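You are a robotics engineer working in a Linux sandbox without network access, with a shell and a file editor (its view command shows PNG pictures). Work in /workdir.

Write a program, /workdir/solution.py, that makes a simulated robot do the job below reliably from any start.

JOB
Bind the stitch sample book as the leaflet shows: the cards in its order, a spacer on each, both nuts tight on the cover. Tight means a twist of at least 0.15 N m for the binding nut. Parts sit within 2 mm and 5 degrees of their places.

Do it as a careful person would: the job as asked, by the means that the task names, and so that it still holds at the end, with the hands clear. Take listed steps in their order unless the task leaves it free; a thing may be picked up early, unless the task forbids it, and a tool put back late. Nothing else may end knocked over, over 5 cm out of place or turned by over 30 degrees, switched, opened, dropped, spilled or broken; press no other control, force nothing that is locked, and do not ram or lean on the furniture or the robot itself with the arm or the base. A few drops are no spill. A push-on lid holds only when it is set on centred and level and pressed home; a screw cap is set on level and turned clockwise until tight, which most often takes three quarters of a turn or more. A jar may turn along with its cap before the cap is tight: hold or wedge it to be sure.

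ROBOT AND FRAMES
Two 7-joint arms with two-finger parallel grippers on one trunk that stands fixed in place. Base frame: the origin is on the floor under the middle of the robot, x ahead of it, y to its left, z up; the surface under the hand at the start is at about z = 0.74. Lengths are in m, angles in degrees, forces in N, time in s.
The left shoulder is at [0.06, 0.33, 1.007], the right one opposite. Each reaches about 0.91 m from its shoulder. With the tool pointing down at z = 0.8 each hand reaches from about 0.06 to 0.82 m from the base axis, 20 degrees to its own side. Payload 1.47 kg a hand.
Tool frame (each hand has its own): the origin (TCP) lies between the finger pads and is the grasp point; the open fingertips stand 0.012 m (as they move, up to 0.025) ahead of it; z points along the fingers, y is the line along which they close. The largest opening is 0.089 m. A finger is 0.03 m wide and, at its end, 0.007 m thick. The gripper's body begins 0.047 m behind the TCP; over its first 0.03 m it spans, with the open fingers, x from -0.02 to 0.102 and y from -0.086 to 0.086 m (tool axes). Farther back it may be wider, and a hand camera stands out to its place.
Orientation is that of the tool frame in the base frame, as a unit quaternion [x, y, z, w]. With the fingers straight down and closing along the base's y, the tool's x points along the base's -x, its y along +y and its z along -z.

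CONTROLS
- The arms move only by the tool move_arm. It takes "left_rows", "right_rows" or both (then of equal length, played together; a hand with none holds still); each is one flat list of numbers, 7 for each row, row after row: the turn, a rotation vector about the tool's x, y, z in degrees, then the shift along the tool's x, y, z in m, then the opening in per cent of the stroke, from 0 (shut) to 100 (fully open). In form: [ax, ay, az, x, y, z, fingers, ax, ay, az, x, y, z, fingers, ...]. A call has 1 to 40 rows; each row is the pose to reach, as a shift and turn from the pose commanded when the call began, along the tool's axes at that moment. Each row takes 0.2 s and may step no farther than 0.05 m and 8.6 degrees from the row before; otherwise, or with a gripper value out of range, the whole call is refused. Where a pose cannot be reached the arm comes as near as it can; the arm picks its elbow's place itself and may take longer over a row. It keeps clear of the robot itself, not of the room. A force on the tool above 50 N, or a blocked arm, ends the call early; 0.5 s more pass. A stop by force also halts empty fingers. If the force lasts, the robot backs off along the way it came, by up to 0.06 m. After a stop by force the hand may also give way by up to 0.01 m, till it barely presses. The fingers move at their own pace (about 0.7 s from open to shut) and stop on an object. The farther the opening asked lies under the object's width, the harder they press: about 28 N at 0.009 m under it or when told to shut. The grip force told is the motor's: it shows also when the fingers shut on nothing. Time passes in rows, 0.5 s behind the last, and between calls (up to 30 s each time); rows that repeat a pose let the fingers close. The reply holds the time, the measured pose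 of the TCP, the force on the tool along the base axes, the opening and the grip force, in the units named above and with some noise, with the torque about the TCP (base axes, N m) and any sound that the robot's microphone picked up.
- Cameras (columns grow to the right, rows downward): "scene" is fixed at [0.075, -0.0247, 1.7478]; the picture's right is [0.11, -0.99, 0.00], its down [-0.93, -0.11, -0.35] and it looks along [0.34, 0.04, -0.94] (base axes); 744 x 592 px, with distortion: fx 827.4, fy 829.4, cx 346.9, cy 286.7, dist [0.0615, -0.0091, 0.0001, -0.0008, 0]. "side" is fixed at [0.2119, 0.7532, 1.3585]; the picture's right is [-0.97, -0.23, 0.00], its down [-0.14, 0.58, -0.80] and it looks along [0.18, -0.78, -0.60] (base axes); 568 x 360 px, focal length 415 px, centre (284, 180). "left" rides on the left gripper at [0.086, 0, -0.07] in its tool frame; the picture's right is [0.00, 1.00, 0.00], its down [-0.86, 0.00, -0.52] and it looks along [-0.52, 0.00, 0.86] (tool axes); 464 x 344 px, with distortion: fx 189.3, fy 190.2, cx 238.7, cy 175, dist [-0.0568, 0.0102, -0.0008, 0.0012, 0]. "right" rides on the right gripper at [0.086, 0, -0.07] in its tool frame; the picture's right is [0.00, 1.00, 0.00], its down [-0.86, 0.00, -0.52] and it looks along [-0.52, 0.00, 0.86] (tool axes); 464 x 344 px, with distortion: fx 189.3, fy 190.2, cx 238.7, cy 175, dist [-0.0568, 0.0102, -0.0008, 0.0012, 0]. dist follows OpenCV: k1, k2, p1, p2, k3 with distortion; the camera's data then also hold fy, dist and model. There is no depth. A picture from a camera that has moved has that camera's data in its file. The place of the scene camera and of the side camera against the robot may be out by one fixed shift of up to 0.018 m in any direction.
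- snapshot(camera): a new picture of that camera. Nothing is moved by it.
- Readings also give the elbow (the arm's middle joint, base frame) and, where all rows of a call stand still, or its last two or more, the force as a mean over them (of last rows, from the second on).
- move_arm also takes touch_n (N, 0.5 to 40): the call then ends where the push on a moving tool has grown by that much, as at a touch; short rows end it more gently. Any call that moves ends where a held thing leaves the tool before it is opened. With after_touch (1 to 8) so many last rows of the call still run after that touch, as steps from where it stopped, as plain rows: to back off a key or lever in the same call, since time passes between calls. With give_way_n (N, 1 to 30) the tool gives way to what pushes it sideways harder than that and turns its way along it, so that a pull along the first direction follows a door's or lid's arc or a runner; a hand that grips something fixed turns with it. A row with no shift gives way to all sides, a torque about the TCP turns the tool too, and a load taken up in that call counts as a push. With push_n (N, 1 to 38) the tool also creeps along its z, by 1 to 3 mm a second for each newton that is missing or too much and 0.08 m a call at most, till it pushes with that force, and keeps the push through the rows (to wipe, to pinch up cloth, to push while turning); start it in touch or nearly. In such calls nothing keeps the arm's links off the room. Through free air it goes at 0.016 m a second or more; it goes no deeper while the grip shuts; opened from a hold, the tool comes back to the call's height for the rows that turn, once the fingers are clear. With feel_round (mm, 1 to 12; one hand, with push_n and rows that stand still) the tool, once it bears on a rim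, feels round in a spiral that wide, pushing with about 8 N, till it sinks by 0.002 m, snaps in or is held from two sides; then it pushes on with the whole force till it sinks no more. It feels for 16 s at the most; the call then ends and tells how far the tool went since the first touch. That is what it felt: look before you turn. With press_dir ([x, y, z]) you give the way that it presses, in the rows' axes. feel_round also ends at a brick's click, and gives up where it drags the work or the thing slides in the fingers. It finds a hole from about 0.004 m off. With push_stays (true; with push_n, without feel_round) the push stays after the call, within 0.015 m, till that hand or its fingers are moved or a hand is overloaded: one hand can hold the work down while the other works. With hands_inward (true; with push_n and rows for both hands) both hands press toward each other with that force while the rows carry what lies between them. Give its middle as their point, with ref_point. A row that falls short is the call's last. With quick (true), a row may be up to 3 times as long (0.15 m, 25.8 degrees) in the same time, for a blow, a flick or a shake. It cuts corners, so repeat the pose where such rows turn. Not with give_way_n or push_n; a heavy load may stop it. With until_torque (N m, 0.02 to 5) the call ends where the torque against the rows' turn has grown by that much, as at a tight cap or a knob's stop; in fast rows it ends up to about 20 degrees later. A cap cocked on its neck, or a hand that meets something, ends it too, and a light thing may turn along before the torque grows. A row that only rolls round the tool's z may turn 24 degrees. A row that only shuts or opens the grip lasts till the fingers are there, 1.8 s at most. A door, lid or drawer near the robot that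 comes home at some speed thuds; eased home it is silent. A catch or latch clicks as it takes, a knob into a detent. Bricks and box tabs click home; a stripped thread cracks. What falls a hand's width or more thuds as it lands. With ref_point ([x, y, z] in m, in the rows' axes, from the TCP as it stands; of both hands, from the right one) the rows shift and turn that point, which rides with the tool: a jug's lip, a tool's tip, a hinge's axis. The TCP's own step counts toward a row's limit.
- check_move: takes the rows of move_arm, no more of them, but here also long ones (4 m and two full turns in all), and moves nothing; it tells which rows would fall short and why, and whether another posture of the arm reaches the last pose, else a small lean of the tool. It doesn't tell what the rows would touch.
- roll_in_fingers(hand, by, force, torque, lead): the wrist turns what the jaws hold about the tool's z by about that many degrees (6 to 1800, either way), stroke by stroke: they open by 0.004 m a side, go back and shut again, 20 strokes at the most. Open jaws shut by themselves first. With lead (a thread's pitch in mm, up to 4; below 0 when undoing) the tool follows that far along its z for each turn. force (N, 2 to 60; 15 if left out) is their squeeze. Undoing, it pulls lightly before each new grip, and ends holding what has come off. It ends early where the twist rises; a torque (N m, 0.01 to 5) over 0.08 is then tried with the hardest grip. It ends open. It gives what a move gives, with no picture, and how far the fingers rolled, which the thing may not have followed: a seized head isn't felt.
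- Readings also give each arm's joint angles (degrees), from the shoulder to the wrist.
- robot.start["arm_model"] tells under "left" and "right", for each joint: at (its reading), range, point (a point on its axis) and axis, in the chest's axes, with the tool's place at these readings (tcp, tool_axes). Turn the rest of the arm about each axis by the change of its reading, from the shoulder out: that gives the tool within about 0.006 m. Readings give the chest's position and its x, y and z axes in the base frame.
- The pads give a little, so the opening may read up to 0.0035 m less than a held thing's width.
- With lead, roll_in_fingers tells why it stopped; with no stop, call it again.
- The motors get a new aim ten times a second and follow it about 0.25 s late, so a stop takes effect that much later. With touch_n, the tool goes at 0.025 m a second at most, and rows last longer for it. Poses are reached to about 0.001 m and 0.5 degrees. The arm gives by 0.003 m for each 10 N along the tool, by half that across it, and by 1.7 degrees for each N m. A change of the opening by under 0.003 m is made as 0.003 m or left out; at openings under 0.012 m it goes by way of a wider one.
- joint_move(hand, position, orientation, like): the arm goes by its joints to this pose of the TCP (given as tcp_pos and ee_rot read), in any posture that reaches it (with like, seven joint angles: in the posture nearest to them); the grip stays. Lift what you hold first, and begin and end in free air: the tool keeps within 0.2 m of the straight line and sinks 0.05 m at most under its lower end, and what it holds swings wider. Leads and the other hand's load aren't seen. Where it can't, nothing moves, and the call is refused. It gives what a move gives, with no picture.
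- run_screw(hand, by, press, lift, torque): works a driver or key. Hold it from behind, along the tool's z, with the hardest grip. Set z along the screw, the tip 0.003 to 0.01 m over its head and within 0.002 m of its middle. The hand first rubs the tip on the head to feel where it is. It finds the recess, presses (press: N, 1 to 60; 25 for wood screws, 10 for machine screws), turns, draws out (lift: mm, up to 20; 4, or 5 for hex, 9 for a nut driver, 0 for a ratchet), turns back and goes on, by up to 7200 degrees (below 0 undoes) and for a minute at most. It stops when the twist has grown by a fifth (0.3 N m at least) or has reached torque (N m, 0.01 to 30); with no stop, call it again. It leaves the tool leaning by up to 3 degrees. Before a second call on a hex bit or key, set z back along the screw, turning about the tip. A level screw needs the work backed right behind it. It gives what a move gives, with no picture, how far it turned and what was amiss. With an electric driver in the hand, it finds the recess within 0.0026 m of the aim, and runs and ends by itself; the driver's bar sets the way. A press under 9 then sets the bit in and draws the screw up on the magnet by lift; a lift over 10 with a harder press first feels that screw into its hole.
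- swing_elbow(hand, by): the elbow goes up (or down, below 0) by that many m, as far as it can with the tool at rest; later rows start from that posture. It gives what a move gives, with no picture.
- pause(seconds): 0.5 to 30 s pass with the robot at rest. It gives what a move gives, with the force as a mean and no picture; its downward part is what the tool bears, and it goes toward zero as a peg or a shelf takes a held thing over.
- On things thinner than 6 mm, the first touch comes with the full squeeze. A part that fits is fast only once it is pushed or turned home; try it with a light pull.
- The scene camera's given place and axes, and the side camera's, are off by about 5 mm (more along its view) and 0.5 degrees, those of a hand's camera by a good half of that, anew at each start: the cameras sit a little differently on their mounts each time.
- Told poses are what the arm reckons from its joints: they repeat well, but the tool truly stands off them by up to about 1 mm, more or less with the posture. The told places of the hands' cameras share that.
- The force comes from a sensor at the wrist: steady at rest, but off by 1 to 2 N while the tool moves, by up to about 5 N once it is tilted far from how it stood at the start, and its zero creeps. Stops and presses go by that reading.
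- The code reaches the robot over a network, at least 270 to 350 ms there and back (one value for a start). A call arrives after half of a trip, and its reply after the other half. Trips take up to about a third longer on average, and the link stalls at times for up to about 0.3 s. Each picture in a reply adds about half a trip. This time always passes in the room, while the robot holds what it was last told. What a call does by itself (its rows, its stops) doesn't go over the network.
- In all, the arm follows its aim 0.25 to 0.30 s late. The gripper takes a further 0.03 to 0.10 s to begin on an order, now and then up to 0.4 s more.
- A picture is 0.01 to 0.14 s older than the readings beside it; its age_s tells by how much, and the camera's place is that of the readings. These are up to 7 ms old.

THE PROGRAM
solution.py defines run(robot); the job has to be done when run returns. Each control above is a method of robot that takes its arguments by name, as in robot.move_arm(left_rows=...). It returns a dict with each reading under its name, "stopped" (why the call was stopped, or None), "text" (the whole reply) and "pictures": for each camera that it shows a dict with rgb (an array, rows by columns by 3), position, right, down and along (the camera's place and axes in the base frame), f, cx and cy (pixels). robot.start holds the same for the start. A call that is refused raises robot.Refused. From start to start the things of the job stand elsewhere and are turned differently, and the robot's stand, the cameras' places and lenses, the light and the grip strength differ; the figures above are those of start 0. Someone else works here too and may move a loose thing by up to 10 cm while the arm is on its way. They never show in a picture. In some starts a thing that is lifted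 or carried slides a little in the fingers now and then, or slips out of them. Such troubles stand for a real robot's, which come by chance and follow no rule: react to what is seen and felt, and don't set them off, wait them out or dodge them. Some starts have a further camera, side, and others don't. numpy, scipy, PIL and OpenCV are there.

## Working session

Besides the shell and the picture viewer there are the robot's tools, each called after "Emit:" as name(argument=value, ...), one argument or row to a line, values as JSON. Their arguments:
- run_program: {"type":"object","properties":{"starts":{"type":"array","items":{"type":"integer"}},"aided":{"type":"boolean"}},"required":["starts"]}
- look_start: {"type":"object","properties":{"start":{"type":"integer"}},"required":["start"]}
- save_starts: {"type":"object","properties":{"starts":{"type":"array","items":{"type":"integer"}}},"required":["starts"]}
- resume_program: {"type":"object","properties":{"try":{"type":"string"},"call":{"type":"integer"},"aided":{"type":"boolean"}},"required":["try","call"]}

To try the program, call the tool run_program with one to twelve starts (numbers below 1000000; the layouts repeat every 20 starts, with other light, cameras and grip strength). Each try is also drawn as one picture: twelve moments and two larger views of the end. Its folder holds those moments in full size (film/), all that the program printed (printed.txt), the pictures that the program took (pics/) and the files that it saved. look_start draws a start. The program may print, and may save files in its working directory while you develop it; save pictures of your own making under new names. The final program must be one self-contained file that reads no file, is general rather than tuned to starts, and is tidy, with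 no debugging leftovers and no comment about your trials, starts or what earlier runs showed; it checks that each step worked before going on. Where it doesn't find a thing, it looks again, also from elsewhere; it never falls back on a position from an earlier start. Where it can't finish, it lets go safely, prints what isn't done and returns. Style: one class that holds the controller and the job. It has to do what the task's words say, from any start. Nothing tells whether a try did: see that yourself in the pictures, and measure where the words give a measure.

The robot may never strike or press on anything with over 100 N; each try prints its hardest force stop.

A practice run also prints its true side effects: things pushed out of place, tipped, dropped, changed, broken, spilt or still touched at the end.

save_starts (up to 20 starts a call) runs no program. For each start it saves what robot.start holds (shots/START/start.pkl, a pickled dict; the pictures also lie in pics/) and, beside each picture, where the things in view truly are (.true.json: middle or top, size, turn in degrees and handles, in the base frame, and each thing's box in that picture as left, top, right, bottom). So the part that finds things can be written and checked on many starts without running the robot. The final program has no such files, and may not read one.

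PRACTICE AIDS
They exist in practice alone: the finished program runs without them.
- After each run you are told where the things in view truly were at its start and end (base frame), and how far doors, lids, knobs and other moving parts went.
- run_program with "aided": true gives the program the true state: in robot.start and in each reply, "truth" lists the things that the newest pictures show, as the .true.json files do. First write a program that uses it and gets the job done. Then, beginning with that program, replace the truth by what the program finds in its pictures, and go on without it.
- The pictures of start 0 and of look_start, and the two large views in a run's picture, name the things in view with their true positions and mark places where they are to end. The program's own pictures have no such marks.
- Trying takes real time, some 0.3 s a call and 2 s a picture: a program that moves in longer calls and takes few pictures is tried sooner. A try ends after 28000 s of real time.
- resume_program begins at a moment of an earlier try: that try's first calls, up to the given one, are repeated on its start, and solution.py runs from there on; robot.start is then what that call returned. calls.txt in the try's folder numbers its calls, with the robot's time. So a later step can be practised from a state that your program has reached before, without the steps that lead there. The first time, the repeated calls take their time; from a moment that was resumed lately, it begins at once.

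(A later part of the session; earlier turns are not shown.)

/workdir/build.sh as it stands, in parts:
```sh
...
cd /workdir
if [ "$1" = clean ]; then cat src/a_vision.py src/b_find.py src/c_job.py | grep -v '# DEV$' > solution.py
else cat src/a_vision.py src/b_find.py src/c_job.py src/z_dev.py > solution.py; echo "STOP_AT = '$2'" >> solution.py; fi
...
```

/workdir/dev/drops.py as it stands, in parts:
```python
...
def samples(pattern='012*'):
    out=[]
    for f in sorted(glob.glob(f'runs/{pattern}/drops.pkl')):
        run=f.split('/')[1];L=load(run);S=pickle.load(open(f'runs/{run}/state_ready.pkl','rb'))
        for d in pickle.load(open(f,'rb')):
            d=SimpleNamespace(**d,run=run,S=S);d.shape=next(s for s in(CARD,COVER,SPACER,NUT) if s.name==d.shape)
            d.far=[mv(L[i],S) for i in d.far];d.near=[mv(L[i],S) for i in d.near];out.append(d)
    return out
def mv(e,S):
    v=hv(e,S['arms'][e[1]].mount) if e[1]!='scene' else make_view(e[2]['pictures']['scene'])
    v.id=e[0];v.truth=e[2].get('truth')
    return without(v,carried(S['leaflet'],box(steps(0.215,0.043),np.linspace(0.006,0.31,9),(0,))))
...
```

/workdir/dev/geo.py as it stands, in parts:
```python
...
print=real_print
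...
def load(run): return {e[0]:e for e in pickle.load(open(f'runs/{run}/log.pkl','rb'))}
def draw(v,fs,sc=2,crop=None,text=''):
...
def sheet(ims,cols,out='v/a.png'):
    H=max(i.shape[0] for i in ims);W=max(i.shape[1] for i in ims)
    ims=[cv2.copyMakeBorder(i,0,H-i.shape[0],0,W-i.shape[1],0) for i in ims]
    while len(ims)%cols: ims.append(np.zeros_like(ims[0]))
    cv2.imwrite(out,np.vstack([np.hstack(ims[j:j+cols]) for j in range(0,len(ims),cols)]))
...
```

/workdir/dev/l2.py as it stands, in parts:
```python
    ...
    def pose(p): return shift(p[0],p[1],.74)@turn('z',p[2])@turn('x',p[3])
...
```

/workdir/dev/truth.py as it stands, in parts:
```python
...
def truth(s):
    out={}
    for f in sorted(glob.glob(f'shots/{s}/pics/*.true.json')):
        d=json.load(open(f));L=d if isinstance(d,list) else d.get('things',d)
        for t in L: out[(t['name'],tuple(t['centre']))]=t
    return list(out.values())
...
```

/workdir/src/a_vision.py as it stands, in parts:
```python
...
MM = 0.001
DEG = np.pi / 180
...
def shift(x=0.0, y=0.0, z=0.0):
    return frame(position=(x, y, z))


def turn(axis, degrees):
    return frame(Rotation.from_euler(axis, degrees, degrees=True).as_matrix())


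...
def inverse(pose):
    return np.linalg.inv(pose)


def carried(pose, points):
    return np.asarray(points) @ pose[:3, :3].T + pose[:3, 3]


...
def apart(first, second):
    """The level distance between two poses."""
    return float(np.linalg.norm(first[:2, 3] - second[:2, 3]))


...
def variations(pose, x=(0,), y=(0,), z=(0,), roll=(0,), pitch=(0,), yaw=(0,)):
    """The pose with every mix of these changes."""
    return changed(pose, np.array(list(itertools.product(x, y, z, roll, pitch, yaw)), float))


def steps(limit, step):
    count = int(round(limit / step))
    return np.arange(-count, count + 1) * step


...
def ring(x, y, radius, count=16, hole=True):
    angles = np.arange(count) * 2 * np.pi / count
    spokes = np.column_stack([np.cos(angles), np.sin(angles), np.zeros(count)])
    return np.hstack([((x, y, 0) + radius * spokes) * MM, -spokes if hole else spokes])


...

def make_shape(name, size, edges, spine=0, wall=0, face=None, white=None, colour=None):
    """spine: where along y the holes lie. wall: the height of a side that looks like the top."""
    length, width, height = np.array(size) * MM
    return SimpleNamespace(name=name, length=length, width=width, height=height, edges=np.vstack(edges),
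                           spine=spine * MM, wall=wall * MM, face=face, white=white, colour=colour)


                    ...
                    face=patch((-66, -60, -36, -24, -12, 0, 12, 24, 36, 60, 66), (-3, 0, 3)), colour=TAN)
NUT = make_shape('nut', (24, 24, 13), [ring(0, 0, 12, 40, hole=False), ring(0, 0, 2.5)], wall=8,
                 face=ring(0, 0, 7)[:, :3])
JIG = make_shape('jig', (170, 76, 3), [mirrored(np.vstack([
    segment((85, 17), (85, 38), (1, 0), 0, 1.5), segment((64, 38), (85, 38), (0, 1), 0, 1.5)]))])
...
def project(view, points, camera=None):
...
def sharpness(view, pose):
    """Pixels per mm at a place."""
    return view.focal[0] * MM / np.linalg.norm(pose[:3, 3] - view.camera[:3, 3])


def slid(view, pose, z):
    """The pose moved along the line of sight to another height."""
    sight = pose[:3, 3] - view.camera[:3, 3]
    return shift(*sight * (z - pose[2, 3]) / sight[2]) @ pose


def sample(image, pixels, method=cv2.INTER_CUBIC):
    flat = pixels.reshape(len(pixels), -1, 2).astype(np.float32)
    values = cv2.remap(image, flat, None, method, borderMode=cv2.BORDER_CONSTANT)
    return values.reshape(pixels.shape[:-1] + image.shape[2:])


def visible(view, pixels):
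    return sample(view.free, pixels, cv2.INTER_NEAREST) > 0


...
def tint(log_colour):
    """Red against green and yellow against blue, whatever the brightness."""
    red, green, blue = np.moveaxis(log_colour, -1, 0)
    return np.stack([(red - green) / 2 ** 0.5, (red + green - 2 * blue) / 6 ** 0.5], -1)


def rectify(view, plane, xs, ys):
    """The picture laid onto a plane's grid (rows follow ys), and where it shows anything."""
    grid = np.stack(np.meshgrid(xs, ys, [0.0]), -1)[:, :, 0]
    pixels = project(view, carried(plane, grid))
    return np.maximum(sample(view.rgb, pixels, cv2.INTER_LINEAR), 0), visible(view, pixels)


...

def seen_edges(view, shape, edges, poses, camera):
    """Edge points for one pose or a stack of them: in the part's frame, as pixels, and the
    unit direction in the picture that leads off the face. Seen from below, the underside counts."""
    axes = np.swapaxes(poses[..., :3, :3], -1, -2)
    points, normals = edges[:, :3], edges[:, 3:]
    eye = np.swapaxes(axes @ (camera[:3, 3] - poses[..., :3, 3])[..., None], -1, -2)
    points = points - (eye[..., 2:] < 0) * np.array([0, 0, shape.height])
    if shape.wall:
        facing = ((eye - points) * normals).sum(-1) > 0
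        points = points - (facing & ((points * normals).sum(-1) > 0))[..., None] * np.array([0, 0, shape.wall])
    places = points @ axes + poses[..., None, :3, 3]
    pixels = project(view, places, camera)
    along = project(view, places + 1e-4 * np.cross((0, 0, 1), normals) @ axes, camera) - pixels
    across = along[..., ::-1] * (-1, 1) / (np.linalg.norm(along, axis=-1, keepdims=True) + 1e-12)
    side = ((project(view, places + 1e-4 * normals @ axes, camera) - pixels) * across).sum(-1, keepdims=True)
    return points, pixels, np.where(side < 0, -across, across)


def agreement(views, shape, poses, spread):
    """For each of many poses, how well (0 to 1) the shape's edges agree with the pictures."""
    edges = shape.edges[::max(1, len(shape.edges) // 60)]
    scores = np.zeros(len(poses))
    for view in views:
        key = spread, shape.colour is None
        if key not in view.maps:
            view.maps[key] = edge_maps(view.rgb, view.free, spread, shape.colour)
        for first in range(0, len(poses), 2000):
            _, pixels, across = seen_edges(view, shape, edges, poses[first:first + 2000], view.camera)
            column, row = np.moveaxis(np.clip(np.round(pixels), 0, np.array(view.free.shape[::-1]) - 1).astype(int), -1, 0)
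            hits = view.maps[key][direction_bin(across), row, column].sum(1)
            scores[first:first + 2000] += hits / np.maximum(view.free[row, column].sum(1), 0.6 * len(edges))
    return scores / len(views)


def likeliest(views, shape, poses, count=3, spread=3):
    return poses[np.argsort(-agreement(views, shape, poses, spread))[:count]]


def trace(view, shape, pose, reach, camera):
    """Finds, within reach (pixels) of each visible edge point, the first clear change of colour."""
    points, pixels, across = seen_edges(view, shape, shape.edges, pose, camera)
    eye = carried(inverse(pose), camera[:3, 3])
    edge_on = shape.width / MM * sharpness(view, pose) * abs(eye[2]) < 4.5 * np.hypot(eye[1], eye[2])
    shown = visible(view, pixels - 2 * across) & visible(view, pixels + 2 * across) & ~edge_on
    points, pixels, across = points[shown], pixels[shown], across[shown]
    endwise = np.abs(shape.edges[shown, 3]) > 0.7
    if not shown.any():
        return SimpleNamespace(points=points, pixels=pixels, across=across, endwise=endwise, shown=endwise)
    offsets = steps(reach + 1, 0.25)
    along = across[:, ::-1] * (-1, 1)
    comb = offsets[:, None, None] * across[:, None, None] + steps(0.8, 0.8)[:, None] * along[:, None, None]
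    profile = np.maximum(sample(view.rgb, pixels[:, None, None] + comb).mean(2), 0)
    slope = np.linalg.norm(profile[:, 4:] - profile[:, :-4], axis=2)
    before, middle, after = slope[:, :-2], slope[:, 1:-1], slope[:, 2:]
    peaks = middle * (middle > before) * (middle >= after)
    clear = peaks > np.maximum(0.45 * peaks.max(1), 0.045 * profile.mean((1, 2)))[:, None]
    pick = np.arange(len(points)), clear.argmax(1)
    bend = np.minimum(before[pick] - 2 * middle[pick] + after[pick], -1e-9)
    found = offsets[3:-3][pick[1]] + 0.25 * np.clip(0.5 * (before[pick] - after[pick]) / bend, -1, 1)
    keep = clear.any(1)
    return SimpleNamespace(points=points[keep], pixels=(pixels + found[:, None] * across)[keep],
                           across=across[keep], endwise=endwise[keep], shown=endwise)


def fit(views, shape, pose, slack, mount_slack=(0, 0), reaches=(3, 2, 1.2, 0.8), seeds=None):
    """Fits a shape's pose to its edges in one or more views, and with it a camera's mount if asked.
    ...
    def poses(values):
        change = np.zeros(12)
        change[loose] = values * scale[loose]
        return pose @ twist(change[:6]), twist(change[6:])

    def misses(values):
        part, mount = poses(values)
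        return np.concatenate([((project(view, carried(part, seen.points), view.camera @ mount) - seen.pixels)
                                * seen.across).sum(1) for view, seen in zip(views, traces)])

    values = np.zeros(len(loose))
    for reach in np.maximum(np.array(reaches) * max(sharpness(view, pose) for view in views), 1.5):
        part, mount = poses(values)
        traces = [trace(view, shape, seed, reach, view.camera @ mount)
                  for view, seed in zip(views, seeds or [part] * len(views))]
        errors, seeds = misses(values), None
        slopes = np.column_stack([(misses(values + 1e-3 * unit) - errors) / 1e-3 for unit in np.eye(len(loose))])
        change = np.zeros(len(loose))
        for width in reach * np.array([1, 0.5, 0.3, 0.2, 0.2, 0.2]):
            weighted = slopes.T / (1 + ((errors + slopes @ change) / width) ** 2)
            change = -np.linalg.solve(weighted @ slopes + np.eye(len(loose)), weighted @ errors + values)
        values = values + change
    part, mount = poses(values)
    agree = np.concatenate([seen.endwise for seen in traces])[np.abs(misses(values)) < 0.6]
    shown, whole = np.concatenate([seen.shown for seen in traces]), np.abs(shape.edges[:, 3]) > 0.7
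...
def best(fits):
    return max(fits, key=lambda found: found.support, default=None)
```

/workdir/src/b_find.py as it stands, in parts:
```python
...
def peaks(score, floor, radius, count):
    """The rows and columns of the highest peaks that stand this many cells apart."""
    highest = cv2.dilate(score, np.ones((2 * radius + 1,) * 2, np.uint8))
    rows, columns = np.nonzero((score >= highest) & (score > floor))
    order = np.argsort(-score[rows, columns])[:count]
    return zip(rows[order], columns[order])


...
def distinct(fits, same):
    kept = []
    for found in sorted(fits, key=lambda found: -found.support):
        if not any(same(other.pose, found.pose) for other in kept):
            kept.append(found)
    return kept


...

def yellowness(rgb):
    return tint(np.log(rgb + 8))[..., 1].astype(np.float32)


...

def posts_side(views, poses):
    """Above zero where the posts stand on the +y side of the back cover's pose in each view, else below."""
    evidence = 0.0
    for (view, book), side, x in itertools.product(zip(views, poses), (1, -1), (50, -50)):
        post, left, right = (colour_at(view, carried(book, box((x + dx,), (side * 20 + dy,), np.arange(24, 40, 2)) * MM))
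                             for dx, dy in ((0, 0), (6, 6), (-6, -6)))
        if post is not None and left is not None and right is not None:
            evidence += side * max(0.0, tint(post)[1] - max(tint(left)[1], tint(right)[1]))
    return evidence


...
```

```bash
cd /workdir && python3 - <<'E'
p='src/a_vision.py';s=open(p).read()
s=s.replace('''def make_shape(name, size, edges, spine=0, wall=0, face=None, white=None, colour=None):
    """spine: where along y the holes lie. wall: the height of a side that looks like the top."""''','''def make_shape(name, size, edges, spine=0, face=None, white=None, colour=None):
    """spine: where along y the holes lie. face, white: points of its own colour and of its label. colour: its tint."""''')
s=s.replace("spine=spine * MM, wall=wall * MM, face","spine=spine * MM, face")
s=s.replace('''NUT = make_shape('nut', (24, 24, 13), [ring(0, 0, 12, 40, hole=False), ring(0, 0, 2.5)], wall=8,
                 face=ring(0, 0, 7)[:, :3])
''','''NUT_RIM, NUT_HOLE = ring(0, 0, 12, 36, hole=False), ring(0, 0, 2.3)
NUT = make_shape('nut', (24, 24, 13), [NUT_RIM, NUT_HOLE])
NUT_PROFILE = np.array([(11.7, -0.3), (11.9, -7.5), (6.3, -13)]) * MM     # radius and height of its outer corners
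KNOB = shift(z=-0.004)      # the middle of its knurled part
NUT_SHADES = np.array([(0.4, 0.4, -1.6)] * len(NUT_RIM) + [(0.8, 0.8, 0)] * len(NUT_HOLE))    # what falls off at each edge
''')
old=s[s.index('def seen_edges'):s.index('def agreement')]
new='''def unit(vectors):
    return vectors / (np.linalg.norm(vectors, axis=-1, keepdims=True) + 1e-12)


def nut_outline(eye):
    """Points on a nut's outline as seen from a place in its frame, the outward and the lengthwise directions."""
    sight = unit(eye - KNOB[:3, 3])
    first = unit(np.cross(sight, (1, 0.01, 0)))
    normals = NUT_RIM[:, 3:4] * first + NUT_RIM[:, 4:5] * np.cross(sight, first)
    level = normals * (1, 1, 0)
    corners = NUT_PROFILE[(np.stack([np.linalg.norm(level, axis=-1), normals[..., 2]], -1) @ NUT_PROFILE.T).argmax(-1)]
    return unit(level) * corners[..., :1] + corners[..., 1:] * (0, 0, 1), normals, np.cross(sight, normals)


def seen_edges(view, shape, edges, poses, camera):
    """Edge points for one pose or a stack of them: in the part's frame, as pixels, and the
    unit direction in the picture that leads off the face. Seen from below, the underside counts."""
    axes = np.swapaxes(poses[..., :3, :3], -1, -2)
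    eye = np.swapaxes(axes @ (camera[:3, 3] - poses[..., :3, 3])[..., None], -1, -2)
    points = edges[:, :3] - (eye[..., 2:] < 0) * np.array([0, 0, shape.height])
    normals = np.broadcast_to(edges[:, 3:], points.shape).copy()
    tangents = np.cross((0, 0, 1), normals)
    if shape is NUT:
        rim = slice(len(NUT_RIM))
        points[..., rim, :], normals[..., rim, :], tangents[..., rim, :] = nut_outline(eye)
    places = points @ axes + poses[..., None, :3, 3]
    pixels = project(view, places, camera)
    across = unit(project(view, places + 1e-4 * tangents @ axes, camera) - pixels)[..., ::-1] * (-1, 1)
    side = ((project(view, places + 1e-4 * normals @ axes, camera) - pixels) * across).sum(-1, keepdims=True)
    return points, pixels, np.where(side < 0, -across, across)


'''
s=s.replace(old,new)
s=s.replace("    edge_on = shape.width / MM * sharpness(view, pose) * abs(eye[2]) < 4.5 * np.hypot(eye[1], eye[2])\n    shown = visible(view, pixels - 2 * across) & visible(view, pixels + 2 * across) & ~edge_on\n",
"    edge_on = shape.width / MM * sharpness(view, pose) * abs(eye[2]) < 4.5 * np.hypot(eye[1], eye[2])\n    shown = visible(view, pixels - 2 * across) & visible(view, pixels + 2 * across) & (shape is NUT or not edge_on)\n")
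s=s.replace('''    slope = np.linalg.norm(profile[:, 4:] - profile[:, :-4], axis=2)
''','''    fall = profile[:, :-4] - profile[:, 4:]
    slope = (fall * NUT_SHADES[shown, None]).sum(2) if shape is NUT else np.linalg.norm(fall, axis=2)
''')
s=s.replace("misses(values + 1e-3 * unit) - errors) / 1e-3 for unit in","misses(values + 1e-3 * way) - errors) / 1e-3 for way in")
open(p,'w').write(s)
p='src/b_find.py';s=open(p).read()
old=s[s.index('def yellowness'):s.index('def posts_side')]
new='''def brass_only(view):
    """The view with brass shown white and all else black."""
    rgb = cv2.GaussianBlur(view.rgb, (0, 0), 0.7)
    glare = np.clip((rgb[..., 0] - 215) / 40, 0, 1)
    brass = np.clip((tint(np.log(rgb + 4))[..., 1] + 0.3 * glare - 0.42) / 0.2, 0, 1) * np.clip(rgb[..., 0] / 25 - 1, 0, 1)
    return SimpleNamespace(**{**vars(view), 'rgb': np.dstack([100 * brass.astype(np.float32)] * 3), 'maps': {}})


def brass_spots(brass, centre, radius, count):
    """Places, best first, where there is a round spot of brass of a nut's size."""
    cell = 0.0015
    offsets = steps(radius, cell)
    rgb, free = rectify(brass, shift(*centre), offsets, offsets)
    amount, free = rgb[..., 0] / 100, free.astype(np.float32)
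    x, y = np.meshgrid(steps(0.024, cell), steps(0.024, cell))
    distance, sector = np.hypot(x, y), np.floor(np.arctan2(y, x) / (np.pi / 4)) % 8

    def mean(mask):
        kernel = mask.astype(np.float32)
        return cv2.filter2D(amount * free, -1, kernel) / np.maximum(cv2.filter2D(free, -1, kernel), 0.6 * mask.sum())

    around = np.sort([mean((distance > 0.018) & (distance < 0.024) & (sector == k)) for k in range(8)], 0)[-3]
    score = (mean(distance < 0.012) - around).astype(np.float32)
    return [shift(*centre) @ shift(offsets[column], offsets[row]) for row, column in peaks(score, 0.25, 8, count)]


def brass_share(brass, pose):
    """How much more brass there is just inside a nut's outline than just outside it (0 to 1)."""
    _, pixels, across = seen_edges(brass, NUT, NUT.edges, pose, brass.camera)
    inside, outside = ((pixels + step * sharpness(brass, pose) * across)[:len(NUT_RIM)] for step in (-3, 3))
    shown = visible(brass, inside) & visible(brass, outside)
    return (sample(brass.rgb, inside) - sample(brass.rgb, outside))[shown, 0].sum() / max(shown.sum(), 12) / 100


def find_nuts(views, centre, radius, count, rises):
    """The nuts within a radius of a place, best first; rises (mm) are heights to try against the place's."""
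    brass, fits = [brass_only(view) for view in views], []
    for first, view in enumerate(brass):
        for spot in brass_spots(view, centre, radius, count):
            if any(apart(slid(view, found.pose @ KNOB, centre[2]), spot) < 0.01 for found in fits):
                continue
            middles = np.concatenate([variations(slid(view, spot, centre[2] + rise * MM), steps(3, 1.5), steps(3, 1.5))
                                      for rise in rises])
            middles = likeliest(brass, NUT, middles @ inverse(KNOB), 40) @ KNOB
            options = []
            for tilts, ways in (((0,), 1), ((20, 42), 12), ((90,), 24), ((180,), 1)):
                guesses = np.concatenate([middles @ turn('z', way * 360 / ways) @ turn('x', tilt) @ inverse(KNOB)
                                          for tilt in tilts for way in range(ways)])
                options += [fit(views, NUT, guess, (2, 2, 2, 8, 8, 0), reaches=(2, 1.5, 1, 0.8))
                            for guess in likeliest(brass, NUT, guesses, 2, 1)]
            found = best(options)
            found.options = options  # DEV
            found.share = np.mean([brass_share(view, found.pose) for view in brass])  # DEV
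            if found.support > 0.3 and np.mean([brass_share(view, found.pose) for view in brass]) > 0.2:
                found.tint = None
                fits.append(found)
    return distinct(fits, lambda *poses: apart(*poses) < 0.015)


'''
s=s.replace(old,new)
open(p,'w').write(s)
E
cat > dev/n2.py <<'E'
exec(open('/workdir/dev/geo.py').read());exec(open('dev/drops.py').read())
cases=[]
for d in samples():
    if d.shape is NUT:
        cases+=[(d.run,d.far,d.place[:3,3],d.truth),(d.run,d.near,d.truth['centre'],d.truth)]
for run in ('009_start0','009_start2','009_start8','012_start1','012_start4','012_start6','012_start7','012_start10','012_start12','012_start16','012_start18'):
    L=load(run);S=pickle.load(open(f'runs/{run}/state_ready.pkl','rb'));pics=[]
    for l in open(f'runs/{run}/trace.txt'):
        m=re.search(r'PIC (\d+)',l)
        if m: pics.append(int(m.group(1)))
        m=re.match(r'inspect nut \[(\S+) (\S+) (\S+)',l)
        if m or l.startswith('nut '):
            vs=[mv(L[i],S) for i in pics[-2:]]
            c=np.array(m.groups(),float)/1e3 if m else np.mean([carried(v.tool,(0.03,0,0)) for v in vs],0)*(1,1,0)+(0,0,0.79)
            ts=[t for v in vs for t in v.truth or [] if t['name']=='binding nut']
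            cases.append((run,vs,c,min(ts,key=lambda t:np.linalg.norm(t['centre']-c),default=None)))
def full_tilt(p): return np.arccos(p[2,2])/DEG
ims=[];sel=sys.argv[2:]
for k,(run,vs,c,t) in enumerate(cases):
    if (sel and str(k) not in sel) or (not sel and k%2!=int(sys.argv[1])) or not vs: continue
    t0=time.time();post=c[2]==0.79
    fs=find_nuts(vs,(c[0],c[1],0.79 if post else 0.755),0.03 if post else 0.13,3,(-3,0,3,6) if post else range(-12,45,3))
    def tag(f):
        m=carried(f.pose,(0,0,-0.0065))
        o=sorted(f.options,key=lambda o:-o.support);alt=next((x for x in o if abs(full_tilt(x.pose)-full_tilt(f.pose))>15),None)
        return '[%.2f/%.2f %s t%.0f alt %s]'%(f.support,f.share,'e(%.1f %.1f %.1f)'%(*(m-t['centre'])*1e3,) if t and np.linalg.norm(m-t['centre'])<0.012 else '(%.1f %.1f %.1f)'%(*m*1e3,),full_tilt(f.pose),alt and '%.2f t%.0f'%(alt.support,full_tilt(alt.pose)))
    print(k,run[1:3]+run[9:],vs[0].id,t and t['tilt'],*map(tag,fs))
    for f in fs[:2]:
        for v in vs[:2]:
            x,y=np.clip(project(v,f.pose[:3,3]),30,(434,314)).astype(int);ims.append(draw(v,[SimpleNamespace(shape=NUT,pose=f.pose)],3,(x-30,x+30,y-30,y+30),str(k)))
if sel: sheet(ims,8)
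E
time (python3 dev/n2.py 0 > /tmp/a.txt &  python3 dev/n2.py 1 > /tmp/b.txt; wait); cat /tmp/a.txt /tmp/b.txt | sort -n
```

```text
0 121 34 0 [0.74/0.99 e(0.5 1.0 2.6) t1 alt 0.60 t18] [0.55/0.37 (533.0 -251.1 760.1) t44 alt 0.36 t78] [0.41/0.54 (566.6 -265.3 754.8) t92 alt 0.39 t175]
1 121 37 0 [0.83/1.00 e(0.3 1.4 2.5) t2 alt 0.70 t168] [0.51/0.33 (564.8 -274.8 740.0) t39 alt 0.35 t174] [0.49/0.47 (532.3 -266.3 747.3) t41 alt 0.41 t2]
2 1210 31 0 [0.81/1.01 e(-0.5 1.4 0.9) t6 alt 0.71 t173] [0.40/0.54 (568.1 -213.6 754.2) t91 alt 0.34 t171] [0.36/0.35 (531.5 -208.0 749.7) t42 alt 0.31 t2]
3 1210 34 0 [0.82/1.00 e(-0.8 1.6 1.2) t5 alt 0.63 t171] [0.34/0.31 (565.5 -227.8 743.1) t91 alt 0.29 t40]
4 1212 23 0 [0.79/1.01 e(-1.0 3.1 1.6) t15 alt 0.63 t173] [0.36/0.50 (582.4 -201.5 758.9) t44 alt 0.29 t2] [0.32/0.66 (613.5 -209.8 760.7) t176 alt 0.32 t92] [0.30/0.41 (618.2 -243.3 763.1) t89 alt 0.22 t40]
5 1212 26 0 [0.70/1.00 e(-1.1 3.0 2.2) t8 alt 0.65 t173] [0.44/0.52 (599.3 -211.9 748.1) t46 alt 0.23 t176] [0.37/0.24 (578.8 -211.8 749.1) t3 alt 0.35 t40]
6 1216 25 0 [0.61/0.95 e(1.3 0.0 2.4) t174 alt 0.58 t6] [0.52/0.53 (533.3 -306.9 756.2) t43 alt 0.33 t85] [0.43/0.43 (566.7 -320.3 752.3) t87 alt 0.32 t48]
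7 1216 28 0 [0.58/1.01 e(1.4 -0.7 2.7) t172 alt 0.56 t7] [0.36/0.33 (565.8 -338.4 750.7) t42 alt 0.30 t20] [0.35/0.31 (562.1 -311.9 756.5) t39 alt 0.30 t177] [0.34/0.24 (528.9 -326.2 744.3) t88 alt 0.31 t1]
8 1218 22 0 [0.82/1.00 e(-0.7 1.5 1.6) t10 alt 0.60 t173] [0.42/0.71 (631.3 -208.0 753.0) t45 alt 0.29 t83] [0.33/0.40 (669.6 -241.1 752.1) t90 alt 0.16 t1] [0.32/0.55 (661.9 -204.4 757.8) t91 alt 0.32 t44]
9 1218 25 0 [0.81/1.00 e(-1.3 -0.3 1.2) t9 alt 0.57 t174] [0.33/0.47 (661.6 -207.0 758.7) t93 alt 0.22 t42]
10 090 52 None [0.70/0.96 (336.5 -134.3 753.3) t13 alt 0.64 t170]
11 090 54 None [0.87/1.00 (483.2 -144.9 754.9) t1 alt 0.73 t167]
12 090 58 None [0.67/0.98 (543.8 -38.2 792.2) t17 alt 0.60 t172]
13 090 60 None [0.70/0.47 (604.2 234.9 752.2) t13 alt 0.55 t174]
14 090 64 None [0.70/0.91 (542.5 59.4 790.1) t2 alt 0.68 t169]
15 090 66 None [0.62/0.98 (544.2 -40.1 792.7) t170 alt 0.61 t14]
16 092 63 None [0.92/1.00 (398.8 -256.1 753.3) t7 alt 0.72 t167]
17 092 65 None [0.94/1.00 (535.3 -243.8 752.9) t6 alt 0.73 t168]
18 092 67 None [0.91/1.00 (534.6 -243.9 753.6) t5 alt 0.73 t169]
19 092 69 None [0.91/1.00 (535.1 -244.4 752.9) t2 alt 0.71 t169]
20 092 72 None [0.90/1.00 (536.3 -244.8 752.9) t0 alt 0.70 t169]
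21 092 76 None [0.62/0.99 (593.9 -138.6 789.9) t15 alt 0.61 t170]
22 092 78 None [0.64/1.00 (665.7 115.8 749.5) t28 alt 0.61 t13]
23 092 81 None [0.74/1.00 (664.8 115.9 747.6) t26 alt 0.52 t91]
24 092 83 None [0.74/0.91 (532.6 63.7 752.8) t15 alt 0.49 t171]
25 092 86 None [0.73/0.93 (531.5 64.6 752.3) t8 alt 0.57 t87]
26 092 89 None [0.72/0.96 (530.3 63.7 752.8) t7 alt 0.47 t170]
27 092 91 None [0.80/0.96 (530.2 63.1 752.4) t10 alt 0.48 t173]
28 092 94 None [0.72/0.91 (529.3 63.7 752.7) t7 alt 0.53 t173]
29 098 54 None [0.64/1.00 (323.0 -27.2 748.8) t12 alt 0.54 t177]
30 098 58 None [0.66/1.00 (591.6 -90.4 789.5) t10 alt 0.60 t172]
31 098 60 None [0.69/0.97 (631.3 107.1 752.7) t18 alt 0.50 t171]
32 098 62 None [0.71/0.96 (533.9 114.3 752.7) t8 alt 0.55 t171]
33 098 66 None [0.69/1.00 (592.8 9.8 790.6) t171 alt 0.69 t3]
34 098 68 None [0.62/1.00 (592.1 -90.9 788.9) t14 alt 0.57 t172]
35 121 32 0 [0.82/1.00 e(-0.2 0.9 0.8) t3 alt 0.80 t169] [0.40/0.44 (563.1 -285.8 758.1) t87 alt 0.38 t176] [0.35/0.34 (549.2 -262.7 797.7) t92 alt 0.27 t1]
36 121 54 0
37 121 56 0 [0.42/0.70 e(2.5 1.0 -2.5) t19 alt 0.41 t87] [0.39/0.40 (505.0 -167.7 765.7) t88 alt 0.31 t42] [0.32/0.52 (534.1 -137.8 779.7) t87 alt 0.22 t21]
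38 121 59 0 [0.64/0.95 e(-0.5 1.3 3.5) t14 alt 0.53 t171] [0.46/0.84 (534.9 -39.9 781.9) t44 alt 0.37 t84] [0.33/0.39 (506.9 -39.1 768.6) t42 alt 0.32 t83]
39 121 61 0 [0.77/1.00 e(-1.8 -0.0 3.0) t2 alt 0.63 t18] [0.38/0.36 (537.2 -38.9 790.1) t47 alt 0.35 t93] [0.33/0.45 (508.1 -34.8 758.9) t41 alt 0.31 t88] [0.32/0.54 (535.0 -80.3 778.5) t41 alt 0.29 t91]
40 121 63 0 [0.76/1.00 e(2.0 0.2 -0.4) t170 alt 0.75 t4] [0.35/0.23 (521.3 -63.3 745.3) t46 alt 0.29 t4] [0.35/0.27 (499.6 -49.9 740.8) t38 alt 0.24 t93]
41 121 65 0 [0.88/1.00 e(-2.4 0.5 3.5) t5 alt 0.67 t174] [0.50/0.48 (504.3 -45.4 747.1) t41 alt 0.41 t97] [0.39/0.28 (524.5 -67.1 743.8) t43 alt 0.29 t82]
42 121 67 0 [0.75/1.00 e(0.1 0.5 2.7) t169 alt 0.72 t11] [0.36/0.29 (499.6 -46.7 741.2) t41 alt 0.31 t178] [0.36/0.25 (528.6 -56.6 761.1) t91 alt 0.29 t41]
43 124 19 0 [0.74/1.00 e(-1.7 1.4 2.3) t7 alt 0.65 t171]
44 124 21 0 [0.78/1.00 e(-0.7 0.9 2.6) t6 alt 0.69 t173]
45 124 23 0 [0.72/1.00 e(-1.1 0.8 0.9) t4 alt 0.68 t170]
46 126 20 0 [0.63/0.86 e(-1.1 4.5 -1.0) t13 alt 0.62 t171] [0.47/0.58 (564.9 -486.1 752.9) t37 alt 0.47 t89] [0.39/0.36 (567.9 -359.6 747.8) t86 alt 0.31 t174]
47 126 22 0 [0.85/1.00 e(-1.0 2.3 1.9) t1 alt 0.71 t168] [0.64/1.00 (612.6 -165.9 750.3) t43 alt 0.46 t93] [0.63/0.35 (562.7 -368.3 744.2) t45 alt 0.53 t89]
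48 127 20 0 [0.47/0.61 (638.4 -310.6 795.2) t44 alt 0.34 t172] [0.39/0.32 (606.4 -394.9 778.6) t90 alt 0.31 t41] [0.37/0.35 (643.3 -370.1 791.4) t18 alt 0.25 t2]
49 127 22 0 [0.69/1.00 e(0.2 0.9 -0.5) t7 alt 0.60 t173]
50 127 24 0 [0.90/1.01 e(-0.2 0.3 1.0) t3 alt 0.57 t178]
51 127 26 0 [0.78/0.99 e(0.8 -0.7 1.3) t9 alt 0.51 t172]
52 1210 27 0 [0.43/0.20 (563.6 -217.5 759.4) t46 alt 0.38 t93] [0.38/0.50 (586.5 -288.9 798.1) t51 alt 0.28 t174] [0.36/0.22 (553.9 -344.2 778.8) t92 alt 0.16 t3]
53 1210 29 0 [0.88/1.00 e(-0.6 1.4 0.3) t6 alt 0.73 t170] [0.33/0.58 (569.4 -211.8 754.1) t88 alt 0.31 t19] [0.33/0.50 (531.4 -217.9 741.8) t47 alt 0.28 t89]
54 1212 19 0 [0.74/1.00 e(-0.9 2.2 4.0) t173 alt 0.59 t9] [0.39/0.31 (615.6 -320.9 768.9) t178 alt 0.34 t2] [0.38/0.64 (616.6 -209.2 746.1) t85 alt 0.25 t176]
55 1212 21 0 [0.87/1.00 e(-1.1 1.2 -0.0) t6 alt 0.79 t170] [0.42/0.55 (578.7 -211.8 745.4) t39 alt 0.32 t91] [0.33/0.66 (614.5 -208.5 753.5) t81 alt 0.31 t42]
56 1216 19 0
57 1216 21 0
58 1216 23 0 [0.69/1.01 e(0.8 -0.4 2.8) t171 alt 0.64 t7] [0.58/0.21 (582.2 -321.8 743.1) t91 alt 0.30 t42] [0.51/0.38 (523.2 -301.2 764.9) t39 alt 0.44 t88]
59 1218 20 0 [0.82/1.00 e(0.6 0.7 2.2) t6 alt 0.73 t169] [0.51/0.61 (634.0 -217.0 741.3) t49 alt 0.39 t179] [0.35/0.68 (663.7 -212.7 748.1) t46 alt 0.29 t91] [0.34/0.36 (671.2 -298.9 761.9) t89 alt 0.31 t40]
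real	0m21.309s
user	0m39.420s
sys	0m1.989s
```

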